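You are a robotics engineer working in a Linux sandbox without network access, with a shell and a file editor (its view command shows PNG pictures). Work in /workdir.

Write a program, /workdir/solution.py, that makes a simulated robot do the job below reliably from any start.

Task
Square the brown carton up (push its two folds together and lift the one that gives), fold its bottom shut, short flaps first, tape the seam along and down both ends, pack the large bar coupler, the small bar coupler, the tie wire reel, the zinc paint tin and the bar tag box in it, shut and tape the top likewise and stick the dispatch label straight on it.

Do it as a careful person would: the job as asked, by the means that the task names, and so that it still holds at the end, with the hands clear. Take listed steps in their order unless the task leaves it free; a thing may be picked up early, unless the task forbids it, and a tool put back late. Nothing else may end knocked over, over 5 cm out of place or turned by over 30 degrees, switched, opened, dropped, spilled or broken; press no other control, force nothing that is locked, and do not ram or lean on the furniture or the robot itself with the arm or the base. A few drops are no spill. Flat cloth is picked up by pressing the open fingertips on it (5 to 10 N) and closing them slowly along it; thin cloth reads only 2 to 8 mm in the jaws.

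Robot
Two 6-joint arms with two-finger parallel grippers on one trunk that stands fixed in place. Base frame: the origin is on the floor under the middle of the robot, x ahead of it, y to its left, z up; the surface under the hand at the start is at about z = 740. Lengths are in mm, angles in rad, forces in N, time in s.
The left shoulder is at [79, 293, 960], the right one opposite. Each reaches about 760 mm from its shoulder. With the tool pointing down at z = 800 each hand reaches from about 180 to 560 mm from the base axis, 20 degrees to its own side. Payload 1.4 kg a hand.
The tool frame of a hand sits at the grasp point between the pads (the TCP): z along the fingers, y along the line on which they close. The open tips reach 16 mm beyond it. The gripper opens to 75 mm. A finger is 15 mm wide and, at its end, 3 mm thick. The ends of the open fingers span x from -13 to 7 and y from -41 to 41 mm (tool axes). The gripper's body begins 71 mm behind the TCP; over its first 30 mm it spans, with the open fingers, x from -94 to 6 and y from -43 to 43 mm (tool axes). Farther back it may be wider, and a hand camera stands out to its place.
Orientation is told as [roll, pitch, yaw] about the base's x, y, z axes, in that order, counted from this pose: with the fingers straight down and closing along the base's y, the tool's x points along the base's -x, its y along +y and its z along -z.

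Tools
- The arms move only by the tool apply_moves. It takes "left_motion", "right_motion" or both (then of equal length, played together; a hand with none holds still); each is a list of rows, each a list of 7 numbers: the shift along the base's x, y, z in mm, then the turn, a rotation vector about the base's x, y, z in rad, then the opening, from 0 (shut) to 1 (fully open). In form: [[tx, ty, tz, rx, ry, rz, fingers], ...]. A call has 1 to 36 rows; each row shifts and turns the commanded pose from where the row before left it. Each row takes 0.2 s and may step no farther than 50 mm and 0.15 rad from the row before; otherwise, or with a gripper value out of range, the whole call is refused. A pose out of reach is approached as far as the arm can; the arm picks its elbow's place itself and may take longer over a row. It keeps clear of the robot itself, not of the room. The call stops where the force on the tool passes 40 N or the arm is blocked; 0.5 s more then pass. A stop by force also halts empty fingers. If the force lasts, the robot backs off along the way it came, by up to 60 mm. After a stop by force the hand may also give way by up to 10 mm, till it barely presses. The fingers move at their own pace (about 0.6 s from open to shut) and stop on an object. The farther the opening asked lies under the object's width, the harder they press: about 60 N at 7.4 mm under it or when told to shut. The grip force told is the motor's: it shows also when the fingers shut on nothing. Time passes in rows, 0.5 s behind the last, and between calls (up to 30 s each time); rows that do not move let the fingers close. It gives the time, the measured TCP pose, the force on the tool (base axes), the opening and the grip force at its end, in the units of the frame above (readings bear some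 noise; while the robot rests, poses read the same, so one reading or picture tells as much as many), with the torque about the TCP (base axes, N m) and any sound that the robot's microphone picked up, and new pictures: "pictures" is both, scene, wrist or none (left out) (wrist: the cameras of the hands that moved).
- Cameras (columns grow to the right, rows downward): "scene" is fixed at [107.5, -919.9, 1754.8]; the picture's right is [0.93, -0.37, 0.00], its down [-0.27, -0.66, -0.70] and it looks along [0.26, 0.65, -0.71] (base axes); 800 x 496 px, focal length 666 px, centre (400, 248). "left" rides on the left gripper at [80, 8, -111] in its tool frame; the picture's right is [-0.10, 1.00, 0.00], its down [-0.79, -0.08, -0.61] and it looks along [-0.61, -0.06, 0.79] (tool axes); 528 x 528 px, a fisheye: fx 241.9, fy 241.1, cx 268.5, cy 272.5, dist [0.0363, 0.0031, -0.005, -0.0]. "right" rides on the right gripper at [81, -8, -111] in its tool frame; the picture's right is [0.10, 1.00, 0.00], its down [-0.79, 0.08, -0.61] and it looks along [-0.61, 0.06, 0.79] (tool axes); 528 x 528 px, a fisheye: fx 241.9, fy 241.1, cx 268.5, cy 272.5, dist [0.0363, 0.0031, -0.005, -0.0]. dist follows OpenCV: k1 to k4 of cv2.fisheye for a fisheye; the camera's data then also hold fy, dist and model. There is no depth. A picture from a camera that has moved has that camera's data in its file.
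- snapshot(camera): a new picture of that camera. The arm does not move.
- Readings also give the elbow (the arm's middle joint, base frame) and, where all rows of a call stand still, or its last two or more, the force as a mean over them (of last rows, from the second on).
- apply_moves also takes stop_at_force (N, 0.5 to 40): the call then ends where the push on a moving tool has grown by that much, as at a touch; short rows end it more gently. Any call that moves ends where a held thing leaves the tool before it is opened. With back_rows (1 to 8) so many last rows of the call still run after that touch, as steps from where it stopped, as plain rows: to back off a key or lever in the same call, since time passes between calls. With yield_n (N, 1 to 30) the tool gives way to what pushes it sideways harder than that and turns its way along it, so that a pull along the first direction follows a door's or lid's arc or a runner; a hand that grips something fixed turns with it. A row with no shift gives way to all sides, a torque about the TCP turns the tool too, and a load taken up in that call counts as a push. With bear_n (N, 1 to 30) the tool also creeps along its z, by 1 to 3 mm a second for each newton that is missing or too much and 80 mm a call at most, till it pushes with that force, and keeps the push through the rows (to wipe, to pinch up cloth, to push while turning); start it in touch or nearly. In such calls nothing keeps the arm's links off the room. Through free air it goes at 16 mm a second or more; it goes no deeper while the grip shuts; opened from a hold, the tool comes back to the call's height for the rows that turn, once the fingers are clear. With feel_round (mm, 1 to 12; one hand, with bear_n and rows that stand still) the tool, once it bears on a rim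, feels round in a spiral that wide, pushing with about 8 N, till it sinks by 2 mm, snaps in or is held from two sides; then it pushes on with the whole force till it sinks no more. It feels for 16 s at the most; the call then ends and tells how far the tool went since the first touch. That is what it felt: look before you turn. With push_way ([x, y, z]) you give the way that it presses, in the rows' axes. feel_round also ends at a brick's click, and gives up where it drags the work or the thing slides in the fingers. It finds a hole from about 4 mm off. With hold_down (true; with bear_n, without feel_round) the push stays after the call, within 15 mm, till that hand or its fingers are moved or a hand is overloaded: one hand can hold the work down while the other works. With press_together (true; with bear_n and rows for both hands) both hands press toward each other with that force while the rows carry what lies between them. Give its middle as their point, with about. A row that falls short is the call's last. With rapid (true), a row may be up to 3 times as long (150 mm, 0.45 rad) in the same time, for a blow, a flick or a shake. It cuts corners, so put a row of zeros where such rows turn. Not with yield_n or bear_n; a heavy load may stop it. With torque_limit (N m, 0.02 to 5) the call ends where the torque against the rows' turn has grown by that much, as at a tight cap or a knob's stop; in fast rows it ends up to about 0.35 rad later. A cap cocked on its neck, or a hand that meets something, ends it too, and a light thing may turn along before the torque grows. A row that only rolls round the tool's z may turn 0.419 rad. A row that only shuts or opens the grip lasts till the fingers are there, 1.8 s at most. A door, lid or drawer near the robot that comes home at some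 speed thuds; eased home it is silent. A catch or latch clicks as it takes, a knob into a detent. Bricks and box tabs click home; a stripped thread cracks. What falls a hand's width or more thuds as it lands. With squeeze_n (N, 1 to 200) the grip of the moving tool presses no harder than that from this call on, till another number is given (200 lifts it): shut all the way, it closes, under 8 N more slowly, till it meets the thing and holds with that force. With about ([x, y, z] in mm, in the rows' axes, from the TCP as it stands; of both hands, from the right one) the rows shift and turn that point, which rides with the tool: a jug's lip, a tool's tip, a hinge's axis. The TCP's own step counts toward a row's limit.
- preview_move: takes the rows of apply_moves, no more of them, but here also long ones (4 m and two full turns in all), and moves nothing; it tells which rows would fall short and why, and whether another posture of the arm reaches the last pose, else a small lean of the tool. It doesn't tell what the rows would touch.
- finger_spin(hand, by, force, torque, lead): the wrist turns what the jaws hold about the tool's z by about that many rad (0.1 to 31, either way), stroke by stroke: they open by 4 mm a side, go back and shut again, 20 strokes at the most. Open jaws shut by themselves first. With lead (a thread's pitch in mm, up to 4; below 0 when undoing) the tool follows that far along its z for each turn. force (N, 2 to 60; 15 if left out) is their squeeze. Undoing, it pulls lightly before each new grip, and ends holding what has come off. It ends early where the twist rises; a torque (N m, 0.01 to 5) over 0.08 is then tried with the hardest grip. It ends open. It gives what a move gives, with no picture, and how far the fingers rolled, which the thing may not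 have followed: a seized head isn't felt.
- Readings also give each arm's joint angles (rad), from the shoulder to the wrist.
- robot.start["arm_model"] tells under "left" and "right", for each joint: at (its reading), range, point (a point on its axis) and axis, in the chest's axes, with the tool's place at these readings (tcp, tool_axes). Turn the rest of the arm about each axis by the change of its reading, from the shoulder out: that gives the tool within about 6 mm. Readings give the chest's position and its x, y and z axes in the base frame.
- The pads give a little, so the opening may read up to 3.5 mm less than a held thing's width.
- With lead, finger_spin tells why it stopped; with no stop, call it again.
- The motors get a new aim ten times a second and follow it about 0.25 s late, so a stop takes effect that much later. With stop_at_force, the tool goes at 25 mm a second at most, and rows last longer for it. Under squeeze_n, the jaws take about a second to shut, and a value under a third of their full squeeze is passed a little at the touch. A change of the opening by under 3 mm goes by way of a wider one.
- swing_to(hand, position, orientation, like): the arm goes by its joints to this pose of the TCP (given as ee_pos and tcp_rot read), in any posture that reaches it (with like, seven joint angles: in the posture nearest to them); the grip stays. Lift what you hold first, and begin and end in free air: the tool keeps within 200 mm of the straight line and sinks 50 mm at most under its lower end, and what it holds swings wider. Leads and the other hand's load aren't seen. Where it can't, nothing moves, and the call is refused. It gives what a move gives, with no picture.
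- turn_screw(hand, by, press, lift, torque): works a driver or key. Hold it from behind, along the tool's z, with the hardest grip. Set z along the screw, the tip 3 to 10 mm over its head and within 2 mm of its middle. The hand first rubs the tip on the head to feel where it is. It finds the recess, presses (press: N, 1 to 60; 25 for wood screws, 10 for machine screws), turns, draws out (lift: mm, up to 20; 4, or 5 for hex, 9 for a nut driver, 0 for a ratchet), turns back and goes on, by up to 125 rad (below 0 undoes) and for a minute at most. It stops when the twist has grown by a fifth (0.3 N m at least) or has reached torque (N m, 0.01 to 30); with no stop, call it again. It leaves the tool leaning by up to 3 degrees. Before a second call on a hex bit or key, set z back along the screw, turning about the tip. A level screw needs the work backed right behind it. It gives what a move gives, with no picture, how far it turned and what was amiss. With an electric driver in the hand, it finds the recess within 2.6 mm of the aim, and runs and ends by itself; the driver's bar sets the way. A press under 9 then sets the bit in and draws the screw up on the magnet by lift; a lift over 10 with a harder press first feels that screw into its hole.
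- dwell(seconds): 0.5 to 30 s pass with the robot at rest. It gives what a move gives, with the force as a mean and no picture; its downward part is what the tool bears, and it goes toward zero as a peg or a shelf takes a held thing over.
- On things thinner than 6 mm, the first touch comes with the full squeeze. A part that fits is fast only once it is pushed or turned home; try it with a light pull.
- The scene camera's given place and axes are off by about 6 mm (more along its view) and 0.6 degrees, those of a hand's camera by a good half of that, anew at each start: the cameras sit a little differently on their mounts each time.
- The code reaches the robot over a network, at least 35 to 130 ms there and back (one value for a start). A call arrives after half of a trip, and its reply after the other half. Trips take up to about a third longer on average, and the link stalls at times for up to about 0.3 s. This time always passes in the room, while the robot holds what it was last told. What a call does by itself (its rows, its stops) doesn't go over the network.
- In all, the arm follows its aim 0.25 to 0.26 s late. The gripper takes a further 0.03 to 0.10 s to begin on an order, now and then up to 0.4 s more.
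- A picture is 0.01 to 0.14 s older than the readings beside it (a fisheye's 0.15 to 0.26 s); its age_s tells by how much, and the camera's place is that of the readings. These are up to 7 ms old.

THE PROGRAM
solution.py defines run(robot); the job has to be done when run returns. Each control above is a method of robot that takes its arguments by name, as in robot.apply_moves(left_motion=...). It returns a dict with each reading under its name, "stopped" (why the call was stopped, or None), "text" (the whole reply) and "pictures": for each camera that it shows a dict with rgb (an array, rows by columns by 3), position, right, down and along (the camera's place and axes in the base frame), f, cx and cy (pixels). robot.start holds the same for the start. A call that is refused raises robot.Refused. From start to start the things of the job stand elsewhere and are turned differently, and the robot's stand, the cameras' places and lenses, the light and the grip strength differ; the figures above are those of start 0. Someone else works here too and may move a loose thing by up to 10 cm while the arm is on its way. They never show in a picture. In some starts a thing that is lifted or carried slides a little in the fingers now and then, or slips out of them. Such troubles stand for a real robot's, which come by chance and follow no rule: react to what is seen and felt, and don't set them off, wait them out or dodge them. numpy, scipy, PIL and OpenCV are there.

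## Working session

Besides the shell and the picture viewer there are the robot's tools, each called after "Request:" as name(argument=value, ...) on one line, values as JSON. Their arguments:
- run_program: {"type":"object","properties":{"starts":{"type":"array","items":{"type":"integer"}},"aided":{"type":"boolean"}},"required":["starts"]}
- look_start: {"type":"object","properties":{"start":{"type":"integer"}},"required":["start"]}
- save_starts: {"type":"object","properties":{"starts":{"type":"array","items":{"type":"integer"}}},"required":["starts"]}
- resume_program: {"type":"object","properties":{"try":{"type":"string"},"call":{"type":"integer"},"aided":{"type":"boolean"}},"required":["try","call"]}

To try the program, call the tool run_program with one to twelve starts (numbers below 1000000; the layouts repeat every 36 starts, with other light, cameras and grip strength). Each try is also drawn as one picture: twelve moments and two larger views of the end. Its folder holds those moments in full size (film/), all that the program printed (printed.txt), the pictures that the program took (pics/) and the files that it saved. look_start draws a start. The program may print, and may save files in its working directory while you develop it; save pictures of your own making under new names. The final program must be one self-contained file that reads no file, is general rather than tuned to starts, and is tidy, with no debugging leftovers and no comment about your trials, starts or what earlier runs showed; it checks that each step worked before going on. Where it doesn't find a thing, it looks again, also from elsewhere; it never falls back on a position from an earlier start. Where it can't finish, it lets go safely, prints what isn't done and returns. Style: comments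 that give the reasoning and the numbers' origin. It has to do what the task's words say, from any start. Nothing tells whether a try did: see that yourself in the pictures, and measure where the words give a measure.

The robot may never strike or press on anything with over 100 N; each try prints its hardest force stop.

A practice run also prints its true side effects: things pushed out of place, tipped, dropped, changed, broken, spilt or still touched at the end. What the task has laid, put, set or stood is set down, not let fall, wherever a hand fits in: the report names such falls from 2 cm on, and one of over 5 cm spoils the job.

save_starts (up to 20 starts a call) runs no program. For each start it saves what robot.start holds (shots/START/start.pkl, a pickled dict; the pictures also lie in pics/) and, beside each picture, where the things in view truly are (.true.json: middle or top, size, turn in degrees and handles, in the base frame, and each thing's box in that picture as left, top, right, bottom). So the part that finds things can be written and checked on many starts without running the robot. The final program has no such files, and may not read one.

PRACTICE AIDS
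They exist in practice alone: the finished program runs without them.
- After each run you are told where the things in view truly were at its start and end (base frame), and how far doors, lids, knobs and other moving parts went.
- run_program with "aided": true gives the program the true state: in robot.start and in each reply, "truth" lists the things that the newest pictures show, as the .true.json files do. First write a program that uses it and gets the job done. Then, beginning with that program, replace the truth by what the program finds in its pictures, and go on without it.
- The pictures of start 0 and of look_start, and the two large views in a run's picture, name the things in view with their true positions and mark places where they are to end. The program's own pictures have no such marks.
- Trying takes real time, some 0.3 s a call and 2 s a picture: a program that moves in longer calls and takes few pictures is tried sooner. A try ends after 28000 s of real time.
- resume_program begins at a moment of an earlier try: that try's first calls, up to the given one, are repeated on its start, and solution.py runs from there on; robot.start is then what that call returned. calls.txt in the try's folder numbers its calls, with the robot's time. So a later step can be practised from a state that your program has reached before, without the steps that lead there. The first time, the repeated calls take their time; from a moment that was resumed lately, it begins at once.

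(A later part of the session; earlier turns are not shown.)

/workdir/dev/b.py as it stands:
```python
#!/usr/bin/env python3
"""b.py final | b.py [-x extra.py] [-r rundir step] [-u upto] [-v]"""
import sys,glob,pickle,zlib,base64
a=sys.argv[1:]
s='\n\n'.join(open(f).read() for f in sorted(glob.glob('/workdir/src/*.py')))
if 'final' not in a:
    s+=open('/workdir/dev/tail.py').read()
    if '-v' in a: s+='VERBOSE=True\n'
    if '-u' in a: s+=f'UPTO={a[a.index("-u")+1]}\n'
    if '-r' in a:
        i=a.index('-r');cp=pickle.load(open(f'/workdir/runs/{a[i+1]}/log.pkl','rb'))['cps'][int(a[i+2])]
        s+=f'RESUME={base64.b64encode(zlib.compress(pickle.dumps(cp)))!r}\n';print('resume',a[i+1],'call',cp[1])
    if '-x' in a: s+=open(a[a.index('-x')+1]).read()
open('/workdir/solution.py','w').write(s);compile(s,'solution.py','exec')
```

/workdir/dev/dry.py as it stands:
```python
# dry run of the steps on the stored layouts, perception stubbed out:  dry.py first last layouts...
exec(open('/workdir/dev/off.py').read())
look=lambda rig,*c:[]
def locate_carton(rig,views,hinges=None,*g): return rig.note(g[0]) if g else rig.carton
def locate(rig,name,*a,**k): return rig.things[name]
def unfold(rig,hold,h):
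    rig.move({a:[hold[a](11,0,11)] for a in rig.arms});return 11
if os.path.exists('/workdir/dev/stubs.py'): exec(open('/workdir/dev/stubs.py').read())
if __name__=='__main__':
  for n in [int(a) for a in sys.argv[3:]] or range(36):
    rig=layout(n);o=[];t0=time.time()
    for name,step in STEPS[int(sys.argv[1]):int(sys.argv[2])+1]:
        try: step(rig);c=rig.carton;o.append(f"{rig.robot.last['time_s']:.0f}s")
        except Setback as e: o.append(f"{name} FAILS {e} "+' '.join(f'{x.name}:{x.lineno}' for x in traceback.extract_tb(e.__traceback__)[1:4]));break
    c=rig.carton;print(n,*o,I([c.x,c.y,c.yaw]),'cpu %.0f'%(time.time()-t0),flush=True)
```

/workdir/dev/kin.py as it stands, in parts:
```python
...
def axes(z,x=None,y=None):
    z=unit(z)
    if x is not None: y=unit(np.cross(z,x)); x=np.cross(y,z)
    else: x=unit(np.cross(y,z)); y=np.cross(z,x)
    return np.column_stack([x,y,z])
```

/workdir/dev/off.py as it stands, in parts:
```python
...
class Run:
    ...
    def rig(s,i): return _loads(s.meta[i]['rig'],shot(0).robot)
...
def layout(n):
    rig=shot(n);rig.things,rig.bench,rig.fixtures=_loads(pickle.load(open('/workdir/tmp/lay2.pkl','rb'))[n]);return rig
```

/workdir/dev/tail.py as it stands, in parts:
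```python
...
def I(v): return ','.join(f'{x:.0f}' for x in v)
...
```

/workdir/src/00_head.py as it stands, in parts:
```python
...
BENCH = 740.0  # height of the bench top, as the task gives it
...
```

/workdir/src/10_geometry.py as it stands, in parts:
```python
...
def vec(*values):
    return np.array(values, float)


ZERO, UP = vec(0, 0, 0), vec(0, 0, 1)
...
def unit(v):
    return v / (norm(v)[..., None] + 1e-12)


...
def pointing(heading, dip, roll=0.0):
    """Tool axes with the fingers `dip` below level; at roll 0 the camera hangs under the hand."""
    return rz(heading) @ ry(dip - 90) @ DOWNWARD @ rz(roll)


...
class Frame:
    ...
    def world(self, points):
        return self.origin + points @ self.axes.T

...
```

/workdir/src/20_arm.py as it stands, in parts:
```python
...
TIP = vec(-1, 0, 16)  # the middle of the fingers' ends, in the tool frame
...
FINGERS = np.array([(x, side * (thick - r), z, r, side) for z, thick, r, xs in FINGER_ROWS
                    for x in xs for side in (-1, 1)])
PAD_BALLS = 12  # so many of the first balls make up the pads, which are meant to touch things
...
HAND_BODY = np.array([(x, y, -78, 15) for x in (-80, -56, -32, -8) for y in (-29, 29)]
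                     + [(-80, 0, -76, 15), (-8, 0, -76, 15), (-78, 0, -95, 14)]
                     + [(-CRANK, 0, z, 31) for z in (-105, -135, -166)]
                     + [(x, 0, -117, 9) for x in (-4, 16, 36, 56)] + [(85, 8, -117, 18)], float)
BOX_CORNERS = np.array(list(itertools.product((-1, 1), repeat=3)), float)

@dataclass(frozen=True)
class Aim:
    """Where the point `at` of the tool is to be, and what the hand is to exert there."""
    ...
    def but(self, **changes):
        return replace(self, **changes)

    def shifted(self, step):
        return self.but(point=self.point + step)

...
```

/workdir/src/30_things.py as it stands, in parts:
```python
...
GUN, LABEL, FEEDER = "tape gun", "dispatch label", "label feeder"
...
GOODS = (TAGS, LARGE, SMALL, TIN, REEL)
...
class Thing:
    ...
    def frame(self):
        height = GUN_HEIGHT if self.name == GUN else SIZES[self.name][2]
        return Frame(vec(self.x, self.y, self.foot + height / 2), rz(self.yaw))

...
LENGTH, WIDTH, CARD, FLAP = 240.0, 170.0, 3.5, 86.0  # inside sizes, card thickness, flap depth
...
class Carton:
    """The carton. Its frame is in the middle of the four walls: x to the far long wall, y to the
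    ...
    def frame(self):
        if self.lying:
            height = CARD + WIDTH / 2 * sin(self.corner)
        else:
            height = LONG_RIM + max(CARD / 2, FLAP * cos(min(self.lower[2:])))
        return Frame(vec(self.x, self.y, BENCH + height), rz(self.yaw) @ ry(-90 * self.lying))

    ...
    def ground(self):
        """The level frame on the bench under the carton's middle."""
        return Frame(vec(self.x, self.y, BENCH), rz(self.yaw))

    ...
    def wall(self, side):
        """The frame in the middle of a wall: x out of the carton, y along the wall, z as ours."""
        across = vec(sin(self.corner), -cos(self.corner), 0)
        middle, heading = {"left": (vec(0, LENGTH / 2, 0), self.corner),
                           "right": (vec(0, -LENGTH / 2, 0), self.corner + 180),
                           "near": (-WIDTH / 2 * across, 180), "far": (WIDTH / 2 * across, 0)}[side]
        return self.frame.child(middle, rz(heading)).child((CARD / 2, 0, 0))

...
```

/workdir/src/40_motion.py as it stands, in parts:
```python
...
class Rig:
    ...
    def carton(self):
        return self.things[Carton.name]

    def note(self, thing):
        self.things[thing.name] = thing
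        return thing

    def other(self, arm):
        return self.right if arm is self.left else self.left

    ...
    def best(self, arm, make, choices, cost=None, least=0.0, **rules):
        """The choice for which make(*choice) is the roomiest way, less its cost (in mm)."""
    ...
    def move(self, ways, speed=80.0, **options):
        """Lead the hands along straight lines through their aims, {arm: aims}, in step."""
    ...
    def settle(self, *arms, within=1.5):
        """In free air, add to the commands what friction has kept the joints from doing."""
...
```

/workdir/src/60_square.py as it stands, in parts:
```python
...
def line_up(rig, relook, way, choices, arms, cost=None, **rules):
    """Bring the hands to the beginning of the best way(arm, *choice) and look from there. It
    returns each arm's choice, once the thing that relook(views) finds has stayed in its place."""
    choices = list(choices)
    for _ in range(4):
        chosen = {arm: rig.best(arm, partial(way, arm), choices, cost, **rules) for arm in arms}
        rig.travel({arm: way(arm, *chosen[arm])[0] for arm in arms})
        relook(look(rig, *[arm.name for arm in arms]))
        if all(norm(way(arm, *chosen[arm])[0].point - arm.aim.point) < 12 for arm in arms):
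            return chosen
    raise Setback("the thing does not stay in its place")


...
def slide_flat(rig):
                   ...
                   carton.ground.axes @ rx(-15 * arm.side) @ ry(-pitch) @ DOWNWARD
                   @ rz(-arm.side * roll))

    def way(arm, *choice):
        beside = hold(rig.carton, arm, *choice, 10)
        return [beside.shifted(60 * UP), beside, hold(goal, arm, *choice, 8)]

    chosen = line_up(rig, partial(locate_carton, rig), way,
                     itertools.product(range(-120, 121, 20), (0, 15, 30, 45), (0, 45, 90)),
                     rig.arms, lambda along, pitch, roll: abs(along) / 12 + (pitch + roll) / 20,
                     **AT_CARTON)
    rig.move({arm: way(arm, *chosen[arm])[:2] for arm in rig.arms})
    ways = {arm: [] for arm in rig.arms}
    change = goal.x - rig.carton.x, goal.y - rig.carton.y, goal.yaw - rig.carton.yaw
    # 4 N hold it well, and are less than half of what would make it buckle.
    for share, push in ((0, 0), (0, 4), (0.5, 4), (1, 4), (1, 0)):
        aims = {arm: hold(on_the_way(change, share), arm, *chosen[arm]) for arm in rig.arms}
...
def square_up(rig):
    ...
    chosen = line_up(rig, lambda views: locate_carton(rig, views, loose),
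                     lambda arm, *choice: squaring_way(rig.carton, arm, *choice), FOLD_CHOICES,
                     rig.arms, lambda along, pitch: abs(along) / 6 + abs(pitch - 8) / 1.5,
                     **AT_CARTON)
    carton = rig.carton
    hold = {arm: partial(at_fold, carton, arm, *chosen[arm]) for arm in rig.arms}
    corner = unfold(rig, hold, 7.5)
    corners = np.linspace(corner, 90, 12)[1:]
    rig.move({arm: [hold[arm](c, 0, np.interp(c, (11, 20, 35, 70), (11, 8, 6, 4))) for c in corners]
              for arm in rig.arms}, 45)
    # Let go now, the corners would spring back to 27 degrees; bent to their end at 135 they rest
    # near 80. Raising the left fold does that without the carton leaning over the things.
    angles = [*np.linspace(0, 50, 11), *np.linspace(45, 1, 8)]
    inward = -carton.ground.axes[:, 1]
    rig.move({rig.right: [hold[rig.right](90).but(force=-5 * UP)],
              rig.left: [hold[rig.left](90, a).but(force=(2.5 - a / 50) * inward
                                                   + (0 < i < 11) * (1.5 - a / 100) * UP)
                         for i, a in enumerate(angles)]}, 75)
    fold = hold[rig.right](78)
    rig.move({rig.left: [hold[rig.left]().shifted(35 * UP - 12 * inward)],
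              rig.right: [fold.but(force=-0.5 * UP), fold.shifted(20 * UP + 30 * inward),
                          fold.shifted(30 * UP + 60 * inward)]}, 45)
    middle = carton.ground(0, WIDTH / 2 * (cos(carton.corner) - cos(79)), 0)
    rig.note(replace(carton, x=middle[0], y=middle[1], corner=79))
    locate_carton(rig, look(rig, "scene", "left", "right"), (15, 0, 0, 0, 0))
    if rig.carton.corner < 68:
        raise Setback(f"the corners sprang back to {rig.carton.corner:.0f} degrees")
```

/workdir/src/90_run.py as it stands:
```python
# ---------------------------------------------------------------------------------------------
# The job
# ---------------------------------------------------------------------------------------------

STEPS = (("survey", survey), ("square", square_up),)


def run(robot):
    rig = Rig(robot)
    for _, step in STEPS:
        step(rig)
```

```bash
cd /workdir; cat dev/off.py
```

```text
"""offline helpers: exec(open('/workdir/dev/off.py').read())"""
import os; os.environ['OPENBLAS_NUM_THREADS']='1'
import glob,json
from PIL import Image
for _f in sorted(glob.glob('/workdir/src/*.py'))+['/workdir/dev/tail.py']: exec(compile(open(_f).read(),_f,'exec'))
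class Fake:
    class Refused(Exception): pass
    def __init__(s,start): s.start=dict(start); s.o={k:v for k,v in start.items() if k not in('pictures','arm_model')}; s.o['time_s']=0
    def apply_moves(s,**k):
        o=dict(s.o);n=0
        for h in('left','right'):
            p=np.array(o[h+'_ee_pos']);R=Rotation.from_euler('xyz',o[h+'_tcp_rot']).as_matrix()
            for r in k.get(h+'_motion',[]):
                assert norm(r[:3])<50 and norm(r[3:6])<0.15,r
                p=p+r[:3];R=rotation(r[3:6])@R;o[h+'_finger_gap']=r[6]*75;n=len(k[h+'_motion'])
            o[h+'_ee_pos']=p;o[h+'_tcp_rot']=Rotation.from_matrix(R).as_euler('xyz')
        o['time_s']=round(o['time_s']+n*.2+.6,1);s.o=o;return o
    def snapshot(s,camera): return {'pictures':{camera:s.start['pictures'][camera]}}
    def dwell(s,seconds): return s.o
    def swing_to(s,**k): return s.o
def shot(n):
    global RIG
    RIG=Rig(Tap(Fake(pickle.load(open(f'/workdir/shots/{n}/start.pkl','rb')))));return RIG
class Run:
    def __init__(s,name):
        s.dir=f'/workdir/runs/{name}';s.log=pickle.load(open(s.dir+'/log.pkl','rb'));s.meta=s.log['views'];s.files={}
        for c in('left','right','scene'):
            fs=sorted(glob.glob(f'{s.dir}/pics/*_{c}.png'),key=lambda f:int(os.path.basename(f).split('_')[0]));ms=[i for i,m in enumerate(s.meta) if m['camera']==c]
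            s.files.update(zip(ms,fs[len(fs)-len(ms):]))
    def rig(s,i): return _loads(s.meta[i]['rig'],shot(0).robot)
    def view(s,i,rig=None):
        f=s.files[i];p=json.load(open(f.replace('.png','.json')));p['rgb']=np.array(Image.open(f).convert('RGB'))
        assert int(p['rgb'][::7,::7].sum())==s.meta[i]['sum'],f
        r=_loads(s.meta[i]['rig']);v=View.__new__(View);_vi(v,r,s.meta[i]['camera'],p)
        if rig: v.place(rig)
        v.index=i;return v
def draw(view,prisms,others=(),im=None,col=(255,0,255),spacing=6):
    im=view.rgb.copy() if im is None else im
    for u in view.outline(prisms,others,spacing)[2]: im[int(round(u[1])),int(round(u[0]))]=col
    return im
def mont(ims,cols,w,names=None,out='/workdir/tmp/a.png'):
    ims=[cv2.resize(i,(w,int(i.shape[0]*w/i.shape[1])),interpolation=cv2.INTER_AREA) for i in ims];h=max(i.shape[0] for i in ims)
    M=np.full((h*((len(ims)-1)//cols+1),w*cols,3),255,np.uint8)
    for k,i in enumerate(ims):
        if names: cv2.putText(i,str(names[k]),(2,12),0,.45,(255,255,0))
        M[k//cols*h:k//cols*h+i.shape[0],k%cols*w:k%cols*w+w]=i
    Image.fromarray(M).save(out)
def true_thing(T,name):
    t=T.get(name)
    if not t: return None
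    off={LARGE:90,SMALL:90,TAGS:0,REEL:0,TIN:0,FEEDER:-90,LABEL:-90,GUN:0}[name]
    return Thing(name,t['centre'][0],t['centre'][1],t['yaw']+off,t['foot_top_z'][0])
def crop(v,p,mm,im=None,out=120):
    u=v.project(p);h=mm*v.lens['f']/norm(p-v.frame.origin);k=out/2/h
    return cv2.warpAffine(v.rgb if im is None else im,np.array([[k,0,out/2-k*u[0]],[0,k,out/2-k*u[1]]]),(out,out),flags=cv2.INTER_CUBIC),(lambda px:(px-u)*k+out/2)
def cropdraw(v,prisms,mm,out=120,others=(),spacing=8,centre=None):
    im,f=crop(v,prisms[0].frame.origin if centre is None else centre,mm,out=out)
    for u in f(v.outline(prisms,others,spacing)[2]): cv2.circle(im,(int(round(u[0])),int(round(u[1]))),1 if out>150 else 0,(255,0,255),-1)
    return im
def load(name,step=1):
    r=Run(name);rig=_loads(r.log['cps'][step][2],shot(0).robot)
    if name.startswith('051'):
        rig.casts={}
        for m in r.meta: g=_loads(m['rig']);g.casts={};m['rig']=_dumps(g)
    return r,rig
import inspect
_s=open('/workdir/src/50_vision.py').read();_s=_s[_s.index('def fit('):_s.index('def hand_cameras')]
exec(_s.replace('def fit(','def fit_size(').replace("np.array([f.axes for f in frames])","np.array([p.frame.axes*p.extent/o.extent for p,o in zip(model(trial),prisms)])"))
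def layout(n):
    rig=shot(n);rig.things,rig.bench,rig.fixtures=_loads(pickle.load(open('/workdir/tmp/lay2.pkl','rb'))[n]);return rig
```

View /workdir/start0/pics/000_scene.png

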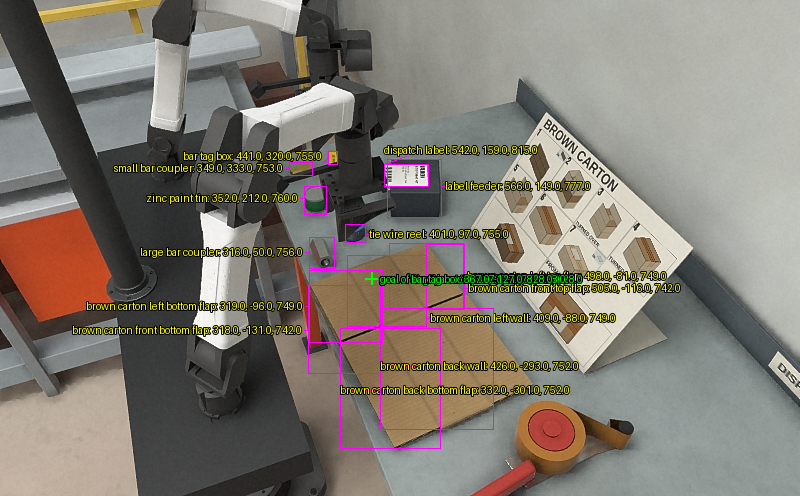

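```bash
cd /workdir; ls runs | tail -12; cat dev/p18.py dev/p20.py dev/p21.py; ls dev/p2[2-5].py; cat dev/p23.py dev/p24.py
```

```text
050_start4
050_start40
050_start76
051_start0
051_start1
051_start2
051_start3
052_start0
052_start16
052_start21
052_start9
053_start21
def exp(d):
    B,Y=frame(d,[452.5,-162.5,927,8.3])
    def go(*h,v=12): mv(d,[a for a,b in h],[b for a,b in h],v=v);lw(d)
    def S(a,f=0,o=0,r=62):
        out=[]
        for h,s in(('left',-1),('right',1)):
            R=Y@Rz(s*90)@Ry(-min(60,170-a))@DOWN
            n=Y@np.array([0,s*cs(a),-sn(a)])
            out.append(wn(h,B(-20,-s*(120-r*sn(a)),r*cs(a)-3.5)-n*(5+o),R,n*f))
        return out
    go(S(50,0,5),S(70,1),S(90,2),S(110,3),S(125,3.5))
    for a in(140,155,168): go(*[S(x,x*.028) for x in np.linspace(a-10,a,3)])
    d.snap('left','right')
    go(*[S(x,max(0,(x-90)*.05)) for x in np.linspace(160,60,11)],v=20);d.snap('left','right')
N=Ry(-90)@DOWN
def exp(d):
    B,Y=frame(d,[455,-164,927,8.])
    def P(s,a,g,F=0,o=0,r=62):
        R=Y@Ry(-s*a)@Rz(-90)@Ry(-90+(12 if s>0 else 0))@DOWN; p=B(s*(87-r*sn(a)),92+o,r*cs(a))
        h=B(s*87,40,0)-at(p,R)
        return (at(p,R),R,g,W((0,0,-F),R@TIP)+np.r_[0,0,0,Y@[0,-s*min(a/60,1)*.5*(F>0),0]])
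    def go(*w,v=12): mv(d,list(w),v=v);print('      T',d.o['left_ft_torque']);lw(d)
    d.play({'right':d.line('right',[wn('right',B(-20,-160,60),Rz(65)@Ry(-50)@DOWN),wn('right',B(-20,-230,60),Rz(40)@Ry(-50)@DOWN)]),'left':d.line('left',[wp(B(-20,150,62),d.R['left']),P(-1,0,.6,0,55)],20)})
    for s in(-1,1):
        go(P(s,0,.6,0,55),P(s,0,.6),P(s,0,.6),P(s,0,.6),P(s,0,0),P(s,0,0),P(s,0,0),P(s,0,0),v=20)
        a0=0
        for a in(30,60,70,80): go(*[P(s,x,0,5.5) for x in np.linspace(a0,a,5)]);a0=a
        go(P(s,65,0,3),P(s,45,0,0),P(s,45,.35),P(s,45,.35),P(s,45,.35),P(s,45,.35,0,55))
        B,Y=frame(d,[455,-164,927,8.])
    RL=Y@Rz(-90)@Ry(-45)@DOWN;RR=d.R['right']
    go(wn('left',B(0,140,90),RL,g=1),wn('left',B(0,75,80),RL,g=1),wn('left',B(0,75,55),RL,g=1),v=20)
    go(*[wn('left',B(0,75,2+68*cs(a)),RL,(0,0,-(a-45)/45*8),(87-68*sn(a))/37.5) for a in range(50,91,5)])
    d.snap('left')
    need(d,lambda:ang(d,'back bottom flap')>80 and ang(d,'front bottom flap')>80)
    G=Rz(-158)@DOWN
    d.jgo('right',[400,-420,1000],RR)
    d.jgo('right',[464,-595,860],G,.7)
    d.go('right',[464,-595,760],v=15)
    d.go('right',g=0);wait(d,1)
    d.go('right',[464,-595,850],v=10)
    d.jgo('right',[500,-560,1030],Rx(-70)@N);d.snap('right');lw(d)
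N=Ry(-90)@DOWN
ROL=np.array([185,34,-7.]); COM=np.array([62,-15,0.])
C0=np.array([459,-167.5,929]);Y=Rz(9)
def gp(y,z,psi,fy=0,fz=0,x=0):
    R=Y@Rx(psi-90)@N
    return (C0+Y@[x,y,z]-R@ROL,R,0,W([0,0,4.0],R@COM)+W(Y@[0,fy,fz],R@ROL))
def G(d,*w,v=8,pic=True):
    o=d.play({'right':d.line('right',list(w),v)});need(d,lambda:not o['stopped'])
    p,R=d.pose('right'); print('     roller',I(Y.T@(p+R@ROL-C0)),'T',d.o['right_ft_torque'],'lF',I(d.o['left_wrist_force']))
    if pic: lw(d); print('     ',[(t['name'],t['centre'],t.get('size')) for t in d.log[-1].get('truth',[]) if 'tape' in t['name'] and 'gun' not in t['name']])
def exp(d):
    B=lambda *p:C0+Y@np.array(p,float)
    G(d,gp(-300,-20,70),gp(-190,-60,108),gp(-145,-60,108),v=25,pic=False)
    G(d,gp(-134,-60,108),gp(-132,-60,108,3),gp(-132,-60,108,3,.5),gp(-132,-12,108,3,.7),v=5,pic=False)
    G(d,gp(-132,-4,106,1.2,.7),*[gp(-120-12*cs(a),12*sn(a),105-a*.1,cs(a)+.7*sn(a),.7*cs(a)-sn(a)) for a in(0,15,30,45,60,75,90)],gp(-112,12,95,.7,-1),v=4,pic=False)
    G(d,gp(-105,12,95,.7,-3),gp(10,12,90,.7,-3),v=6)
    RL=Y@Rz(-90)@Ry(-45)@DOWN;R2=Y@Rz(-115)@Ry(-55)@DOWN
    mv(d,[wn('left',B(0,68,2),RL,g=.55),wn('left',B(10,90,25),RL,g=.55)],v=10);lw(d)
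    mv(d,[wn('left',B(68,100,20),R2),wn('left',B(68,100,2),R2),wn('left',B(68,100,0),R2,(0,0,-7))],v=10);lw(d);print(d.R['left'])
    G(d,gp(20,12,60,.7,-3),gp(40,12,25,.7,-3),gp(110,12,20,.7,-3),v=6);d.snap('left')
    G(d,gp(118,12,20,.7,-1.2),*[gp(122+12*sn(a),12*cs(a),20,.7*cs(a)-sn(a),-.7*sn(a)-cs(a)) for a in(0,15,30,45,60,75,90)],gp(134,-8,20,-1,-.7),v=4,pic=False)
    G(d,gp(134,-15,20,-3,-.7),gp(134,-60,20,-3,-.7),v=5);d.snap('left')
    G(d,gp(134,-60,45,-3,-.7),v=5)
    G(d,gp(145,-60,45),gp(200,-50,45),v=8)
    G(d,gp(200,40,45),gp(0,70,80),gp(-250,40,90),v=20);d.snap('left')
dev/p22.py
dev/p23.py
dev/p24.py
dev/p25.py
def lab(d,*c):
    d.snap(*c); t=d.T.get('dispatch label',{}); print('    label',{k:v for k,v in t.items() if k not in('name','box')})
def exp(d):
    R=axes([cs(14),0,-sn(14)],x=[0,1,0])
    RR=Rz(55)@Ry(-35)@DOWN
    d.play({'left':d.jline('left',at([500,70,900],R),R,.3),'right':d.jline('right',at([520,-90,800],RR),RR,1)});lab(d,'left','right')
    mv(d,[wp([525,70,817],R,g=.3)]);lab(d,'left','right')
    mv(d,[wp([566,70,816],R,g=.3)],v=8);lab(d,'left','right')
    mv(d,[wp([566,70,816],R,g=0)]*5);lab(d,'left','right');print(d.o['left_finger_gap'],d.o['left_finger_force'])
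    mv(d,[wp([545,70,822],R)],v=4);lab(d,'left','right')
    mv(d,[wp([500,70,835],R)],v=5);lab(d,'left','right')
    mv(d,[wp([460,70,860],R)],v=5);lab(d,'left','right')
    mv(d,[wp([520,70,920],R)],v=10);lab(d,'left','right','scene')
def lab(d,*c):
    d.snap(*c); t=d.T.get('dispatch label',{}); print('    label',{k:v for k,v in t.items() if k not in('name','box','size')})
def exp(d):
    R=axes([0,-cs(35),-sn(35)],x=[1,0,0])
    RR=Rz(45)@Ry(-25)@DOWN
    d.play({'right':d.jline('right',at([420,-330,790],RR),RR,0)})
    d.play({'left':d.jline('left',at([460,-140,880],R),R,0)});lab(d,'left','right')
    mv(d,[wp([460,-140,830],R)],v=8);lab(d,'left')
    mv(d,[wp([460,-125,800],R)],v=5);lab(d,'left')
    mv(d,[wp([460,-110,775],R)],v=5);lab(d,'left')
    mv(d,[wp([460,-105,760],R)],v=5);lab(d,'left','right')
    mv(d,[wp([460,-95,760],R)],v=5);lab(d,'left')
    mv(d,None,[wp([460,-170,790],RR),wp([460,-170,756],RR),wp([460,-170,752],RR,(0,0,-4))],v=10);lab(d,'left')
    mv(d,[wp([460,-95,765],R,g=.2)]*3);lab(d,'left')
    mv(d,[wp([460,-60,780],R,g=.2)],v=5);lab(d,'left')
    mv(d,[wp([460,-40,820],R,g=.2)],v=8);lab(d,'left')
    mv(d,None,[wp([460,-170,790],RR)],v=10);lab(d,'left')
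    mv(d,None,[wp([460,-95,790],RR),wp([460,-95,756],RR),wp([460,-95,750],RR,(0,0,-4))],v=10);lab(d,'left')
    mv(d,None,[wp([460,-95,790],RR),wp([420,-230,830],RR)],v=10);lab(d,'left','right')
```

```bash
cd /workdir; cat > tmp/t.py <<'E'
exec(open('/workdir/dev/off.py').read())
for n in range(36):
    r=layout(n);c=r.carton;b=r.bench
    cs=b.frame.world(BOX_CORNERS*b.extent)
    print(n,'C',I([c.x,c.y,c.yaw]),'edge',I([cs[:,0].min(),cs[:,1].max()]),' '.join(k.split()[-1][0]+k[0]+' '+I([t.x,t.y]) for k,t in r.things.items() if k in GOODS),'G',I([r.things[GUN].x,r.things[GUN].y]),'F',I([r.things[FEEDER].x,r.things[FEEDER].y,r.things[FEEDER].yaw]))
E
python3 tmp/t.py
```

```text
0 C 419,-208,5 edge 272,428 bb 441,320 rt 401,97 tz 352,212 cs 349,333 cl 316,50 G 417,-553 F 566,149,-202
1 C 360,-230,0 edge 154,383 bb 432,258 rt 209,97 tz 369,62 cs 284,15 cl 269,209 G 313,-608 F 524,66,-179
2 C 410,-230,0 edge 224,380 bb 418,147 rt 285,31 tz 405,250 cs 423,61 cl 311,214 G 370,-599 F 583,73,179
3 C 360,-124,-32 edge 157,503 bb 336,385 rt 248,307 tz 321,162 cs 581,314 cl 218,175 G 321,-500 F 546,167,175
4 C 460,-230,0 edge 271,386 bb 444,137 rt 488,22 tz 362,138 cs 340,220 cl 297,89 G 421,-601 F 631,70,-180
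5 C 410,-230,0 edge 208,386 bb 495,185 rt 402,46 tz 314,213 cs 471,259 cl 305,55 G 366,-605 F 575,70,-180
6 C 499,-155,23 edge 314,485 bb 568,358 rt 570,206 tz 380,327 cs 460,305 cl 445,153 G 471,-501 F 723,178,-189
7 C 404,-277,-8 edge 280,380 bb 585,210 rt 490,29 tz 476,197 cs 408,38 cl 336,155 G 424,-602 F 649,62,179
8 C 184,-435,-53 edge -176,236 bb 590,-106 rt 324,-150 tz 366,-65 cs 368,57 cl 489,40 G -143,-560 F 436,-224,-223
9 C 462,-251,19 edge 318,380 bb 496,137 rt 531,45 tz 559,254 cs 370,178 cl 399,248 G 473,-601 F 651,132,-167
10 C 410,-180,0 edge 221,433 bb 525,269 rt 411,173 tz 296,297 cs 438,67 cl 442,321 G 376,-551 F 583,122,-179
11 C 362,-119,1 edge 192,557 bb 528,410 rt 422,185 tz 367,331 cs 289,383 cl 326,168 G 375,-444 F 581,220,-180
12 C 461,-284,31 edge 262,382 bb 627,271 rt 338,209 tz 373,125 cs 515,177 cl 507,86 G 410,-597 F 637,30,157
13 C 502,-107,-11 edge 320,532 bb 691,343 rt 454,408 tz 481,311 cs 362,367 cl 510,200 G 474,-451 F 681,220,-180
14 C 371,-125,-2 edge 215,536 bb 488,429 rt 429,221 tz 364,414 cs 373,301 cl 302,194 G 366,-451 F 560,197,-216
15 C 484,-218,-5 edge 324,441 bb 555,148 rt 505,217 tz 557,306 cs 558,76 cl 424,140 G 474,-547 F 684,125,-180
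16 C 510,-230,0 edge 327,385 bb 632,194 rt 694,-44 tz 548,68 cs 512,241 cl 389,222 G 476,-604 F 688,68,180
17 C 415,-123,0 edge 272,468 bb 624,327 rt 483,128 tz 517,214 cs 351,269 cl 378,158 G 417,-508 F 633,165,-176
18 C 199,-382,-45 edge -355,185 bb 599,-149 rt 414,-146 tz 429,40 cs 634,-94 cl 353,-6 G -87,-626 F 531,-290,-225
19 C 465,-176,15 edge 278,493 bb 457,269 rt 476,176 tz 376,344 cs 345,95 cl 462,94 G 430,-505 F 611,180,169
20 C 451,-108,31 edge 272,532 bb 579,437 rt 453,393 tz 365,364 cs 488,297 cl 368,233 G 417,-448 F 618,247,171
21 C 460,-230,0 edge 269,385 bb 527,251 rt 451,119 tz 421,209 cs 526,136 cl 342,81 G 421,-600 F 631,70,-180
22 C 383,-212,-6 edge 213,432 bb 276,245 rt 443,173 tz 652,246 cs 362,233 cl 278,78 G 367,-554 F 568,99,148
23 C 411,-188,-18 edge 191,454 bb 283,261 rt 549,304 tz 324,113 cs 371,204 cl 363,290 G 363,-549 F 578,115,-191
24 C 477,-223,21 edge 312,444 bb 527,113 rt 460,323 tz 521,208 cs 410,164 cl 383,50 G 462,-542 F 718,142,151
25 C 435,-231,-18 edge 265,386 bb 495,199 rt 507,42 tz 386,228 cs 373,93 cl 312,76 G 424,-606 F 662,112,-184
26 C 466,-262,29 edge 280,380 bb 591,280 rt 336,30 tz 496,162 cs 419,290 cl 413,114 G 420,-600 F 636,113,-175
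27 C 510,-80,0 edge 320,532 bb 638,380 rt 510,205 tz 401,370 cs 502,407 cl 508,304 G 468,-450 F 679,212,167
28 C 510,-230,0 edge 328,380 bb 532,242 rt 686,-37 tz 645,239 cs 352,221 cl 549,44 G 469,-601 F 681,71,180
29 C 561,-289,22 edge 327,386 bb 537,201 rt 377,-55 tz 414,167 cs 410,271 cl 466,48 G 478,-601 F 612,12,-184
30 C 440,-278,-2 edge 280,380 bb 453,240 rt 412,61 tz 527,118 cs 326,168 cl 346,283 G 420,-601 F 673,70,167
31 C 534,-91,16 edge 220,555 bb 463,189 rt 423,410 tz 515,441 cs 422,301 cl 332,313 G 424,-455 F 616,244,-177
32 C 392,-138,32 edge 216,476 bb 520,325 rt 448,210 tz 333,336 cs 361,141 cl 263,195 G 364,-497 F 574,205,-179
33 C 337,-151,7 edge 214,486 bb 341,163 rt 444,238 tz 322,359 cs 594,301 cl 426,397 G 374,-510 F 581,154,-201
34 C 460,-80,0 edge 263,542 bb 529,401 rt 460,205 tz 416,371 cs 358,170 cl 442,289 G 431,-454 F 631,220,-180
35 C 458,-87,6 edge 272,534 bb 609,403 rt 444,195 tz 420,415 cs 525,170 cl 343,280 G 427,-449 F 630,230,-181
```

```bash
cd /workdir; cat dev/p16.py dev/p17.py; python3 - <<'E'
import re
p='/workdir/src/60_square.py';s=open(p).read()
s=s.replace("np.interp(c, (11, 20, 35, 70), (11, 8, 6, 4))","np.interp(c, (11, 35, 60, 90), (11, 6, 4, 2.5))")
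s=s.replace("angles = [*np.linspace(0, 50, 11), *np.linspace(45, 1, 8)]","angles = [*np.linspace(0, 47, 11), *np.linspace(42, 1, 8)]")
s=s.replace("but(force=-5 * UP)],","but(force=-7.5 * UP)],").replace("(2.5 - a / 50) * inward","(2.2 - a / 50) * inward")
s=s.replace("""[fold.but(force=-0.5 * UP), fold.shifted(20 * UP + 30 * inward),
                          fold.shifted(30 * UP + 60 * inward)]""","""[fold, fold.shifted(25 * UP + 20 * inward),
                          fold.shifted(35 * UP + 60 * inward)]""")
open(p,'w').write(s)
p='/workdir/src/20_arm.py';s=open(p).read()
s=s.replace('''@dataclass(frozen=True)
class Aim:''','''def headroom(axes, normal):
    """How far the shut hand, apart from its pads, keeps from a plane that its tips touch."""
    balls = np.vstack([FINGERS[PAD_BALLS:, :4], HAND_BODY])
    return ((balls[:, :3] - TIP) @ (normal @ axes) - balls[:, 3]).min() + 3


@dataclass(frozen=True)
class Aim:''')
open(p,'w').write(s)
E
cat > src/62_turn.py <<'E'
# ---------------------------------------------------------------------------------------------
# Turning the carton
# ---------------------------------------------------------------------------------------------

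def tipped(carton, x, y, yaw):
    """The carton after a quarter turn away from the robot, at a new place."""
    if carton.lying:
        return replace(carton, x=x, y=y, yaw=yaw, lying=False)
    return Carton(x, y, yaw, True, 180 - carton.corner, carton.lower, carton.upper)


def pivot(carton, arm):
    """The point of an end wall that is level with the centre of gravity. Shutting the flaps at
    one mouth moves that by 14 mm toward the other."""
    shift = 14 * (min(carton.lower) > 45) - 14 * (min(carton.upper) > 45)
    return carton.frame(0, arm.side * (LENGTH / 2 + CARD + 1), shift)


def turning_way(carton, goal, arm, first, second, dip, roll):
    """Take the carton between two fingertips, carry it, roll both hands and set it down.
    `first` and `second` are the fingers' headings before and after the carrying."""
    outward = [arm.side * each.ground.axes[:, 1] for each in (carton, goal)]
    # Held 10 mm off its centre of gravity, the carton tends the right way by itself.
    start, end = pivot(carton, arm) - 10 * carton.ground.axes[:, 0], pivot(goal, arm) + 10 * UP
    high = BENCH + math.hypot(start[2] - BENCH, end[2] - BENCH) + 12
    heading = goal.yaw - arm.side * second
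    twist = 90 / (pointing(heading, dip)[:, 2] @ goal.ground.axes[:, 1])
    take = Aim(start, pointing(carton.yaw - arm.side * first, dip, roll - twist / 2))
    turn = [Aim(vec(*end[:2], high), pointing(heading, dip, roll + share * twist))
            for share in np.linspace(-0.5, 0.5, 5)]
    put = turn[-1].but(point=end)
    return [take.shifted(30 * outward[0]), take, take.shifted(25 * UP),
            turn[0].but(point=vec(*end[:2], start[2] + 30)), *turn, put, put.shifted(30 * outward[1])]


TURN_CHOICES = [(second + more, second, dip, roll) for second in (50, 58, 66, 78, 90)
                for more in (-20, -10, 0, 10, 20) for dip in (5, 15, 25, 35)
                for roll in range(-180, 180, 20)]


def turning_choices(carton, goal, arm):
    """Those with which nothing but the tips touches the wall."""
    def clear(choice):
        way = turning_way(carton, goal, arm, *choice)
        return min(headroom(aim.axes, arm.side * each.ground.axes[:, 1])
                   for aim, each in zip(way[1:2] + way[4:9], [carton] + [goal] * 5)) > 4
    return list(filter(clear, TURN_CHOICES))


def turn(rig):
    """Give the carton a quarter turn, and leave it at the work place."""
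    place = work_place(rig)

    def way(arm, *choice):
        return turning_way(rig.carton, tipped(rig.carton, *place), arm, *choice)

    chosen = line_up(rig, partial(locate_carton, rig), way,
                     partial(turning_choices, rig.carton, tipped(rig.carton, *place)), rig.arms,
                     lambda first, second, dip, roll: (abs(first - second) - second + dip) / 5,
                     ignore=("carton",), beside=False)
    print("  turn", chosen.values())  # DEV
    ways = {arm: way(arm, *chosen[arm]) for arm in rig.arms}
    rig.move({arm: ways[arm][:1] for arm in rig.arms})
    rig.settle(*rig.arms)
    # The carton weighs 1.1 N, and a tip slides on card at about half of what it presses with.
    held = {arm: [aim.but(force=6 * unit(facing.point - aim.point) + 0.55 * UP)
                  for aim, facing in zip(ways[arm], ways[rig.other(arm)])][1:-1] for arm in rig.arms}
    rig.move({arm: [ways[arm][1], held[arm][0]] for arm in rig.arms}, 35)
    rig.move({arm: held[arm][1:4] for arm in rig.arms}, 70)
    peek("scene")  # DEV
    rig.move({arm: held[arm][4:-1] for arm in rig.arms}, 70)
    peek("scene")  # DEV
    rig.move({arm: [held[arm][-1], held[arm][-1].but(force=held[arm][-1].force - 2 * UP),
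                    *ways[arm][-2:]] for arm in rig.arms}, 45)
    fallen_back = replace(rig.carton, x=place[0], y=place[1], yaw=place[2])
    rig.note(tipped(rig.carton, *place))
    locate_carton(rig, look(rig, "scene", "left", "right"), (4, 0, 0, 0, 0), rig.carton, fallen_back)


def work_place(rig):
    return 440, -170, 5


def stand_up(rig):
    while rig.carton.lying:
        turn(rig)
E
python3 - <<'E'
p='/workdir/src/60_square.py';s=open(p).read()
s=s.replace("""    choices = list(choices)
    for _ in range(4):
        chosen = {arm: rig.best(arm, partial(way, arm), choices, cost, **rules) for arm in arms}""","""    for _ in range(4):
        chosen = {arm: rig.best(arm, partial(way, arm), choices(arm) if callable(choices) else choices,
                                cost, **rules) for arm in arms}""")
s=s.replace("itertools.product(range(-120, 121, 20), (0, 15, 30, 45), (0, 45, 90)),","list(itertools.product(range(-120, 121, 20), (0, 15, 30, 45), (0, 45, 90))),")
open(p,'w').write(s)
p='/workdir/src/90_run.py';s=open(p).read()
s=s.replace('("square", square_up),','("square", square_up), ("stand", stand_up),')
open(p,'w').write(s)
E
cat > dev/stubs.py <<'E'
peek=lambda *a:None
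E
python3 dev/dry.py 1 2 0 1 2 3 4 6 9 13 16 20 27
```

```text
def lev(s,p,i=40): return Ry(50-p)@axes(cone(s,50,i)[:,2],y=[0,0,s])
def exp(d):
    def go(*h,v=12): mv(d,[a for a,b in h],[b for a,b in h],v=v);lw(d)
    def H(x,f,o=0,up=0,sk=9): return wp([x-sk,-39+o,876],lev(-1,50),(0,-f,up)),wp([x+sk,-282-o,876],lev(1,50),(0,f,up))
    go(H(500,0,25),H(547,0,15),v=25)
    go(H(547,1),H(547,2.5),H(547,2.5,0,.4))
    go(H(450,2.5,0,.4,0))
    go(H(450,0,0,0,0),H(450,0,25,0,0))
    l,r=cen(d,'left wall',[450,-39,876]),cen(d,'right wall',[450,-282,876]);print(l,r)
    def S(a,f=0,o=0):
        out=[]
        for s,c in((-1,l),(1,r)):
            R=Rz(s*(70 if s<0 else 65))@Ry(-(65-max(0,a-60)*.42))@DOWN
            n=np.array([0,s*cs(a),-sn(a)])
            out.append(wp(np.array([c[0],c[1]+2*s,923.5])+60*np.array([0,s*sn(a),cs(a)])-n*(5+o),R,n*f))
        return out
    go(S(0,0,25),v=25)
    for a in(30,60,90): go(*[S(x) for x in np.linspace(a-25,a,4)]);wait(d,1)
    go(S(60),S(30,0,10))
    go(S(60),S(80),S(100),S(110),S(125));wait(d,1)
    go(S(100),S(70),S(40,0,10));d.snap('left','right')
def exp(d):
    B,Y=frame(d,[455,-164,927,8.])
    RL=Rz(-85)@Ry(-40)@DOWN; RR=Rz(35)@Ry(-45)@DOWN
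    def S(a,f=0,o=0,r=68):
        out=[]
        for h,s,R,y in(('left',1,RL,40+max(0,a-50)*.4),('right',-1,RR,35-max(0,a-50)*.4)):
            n=np.array([-s*cs(a),0,-sn(a)])
            out.append(wn(h,B(s*(87-r*sn(a)),y,r*cs(a))-Y@n*(5+o),R,Y@n*f))
        return out
    def go(*h,v=12): mv(d,[a for a,b in h],[b for a,b in h],v=v);lw(d)
    go([wn('left',B(0,100,110),RL),wn('right',B(0,-80,120),RR)],S(0,0,25,110),S(0,0,20),v=30)
    a0=0
    for a in(30,60,90,105): go(*[S(x,x/30) for x in np.linspace(a0,a,5)[1:]]);a0=a
    d.snap('left','right')
    go(S(80,1),S(60),S(40,0,5));d.snap('left','right')
  turn dict_values([(80, 90, 15, -80), (66, 66, 15, 120)])
0 24s 40s 440,-170,5 cpu 3
  turn dict_values([(90, 90, 15, 20), (66, 66, 15, 120)])
1 24s 44s 440,-170,5 cpu 3
  turn dict_values([(90, 90, 15, 0), (66, 66, 15, 120)])
2 24s 43s 440,-170,5 cpu 4
  turn dict_values([(90, 90, 15, -80), (66, 66, 25, 160)])
3 34s 53s 440,-170,5 cpu 4
  turn dict_values([(90, 90, 5, 0), (66, 66, 15, 120)])
4 24s 42s 440,-170,5 cpu 4
  turn dict_values([(90, 90, 15, -80), (66, 66, 15, 120)])
6 34s 52s 440,-170,5 cpu 4
  turn dict_values([(90, 90, 15, -80), (66, 66, 15, 120)])
9 33s 50s 440,-170,5 cpu 4
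  turn dict_values([(78, 78, 15, -20), (66, 66, 15, 120)])
13 24s 43s 440,-170,5 cpu 3
  turn dict_values([(90, 90, 15, -80), (66, 66, 15, 120)])
16 25s 42s 440,-170,5 cpu 4
  turn dict_values([(90, 90, 15, -80), (66, 66, 15, 120)])
20 33s 52s 440,-170,5 cpu 5
  turn dict_values([(80, 90, 15, -80), (66, 66, 15, 120)])
27 24s 42s 440,-170,5 cpu 3
```

```bash
cd /workdir; python3 dev/b.py -v
```

```text
(no output)
```

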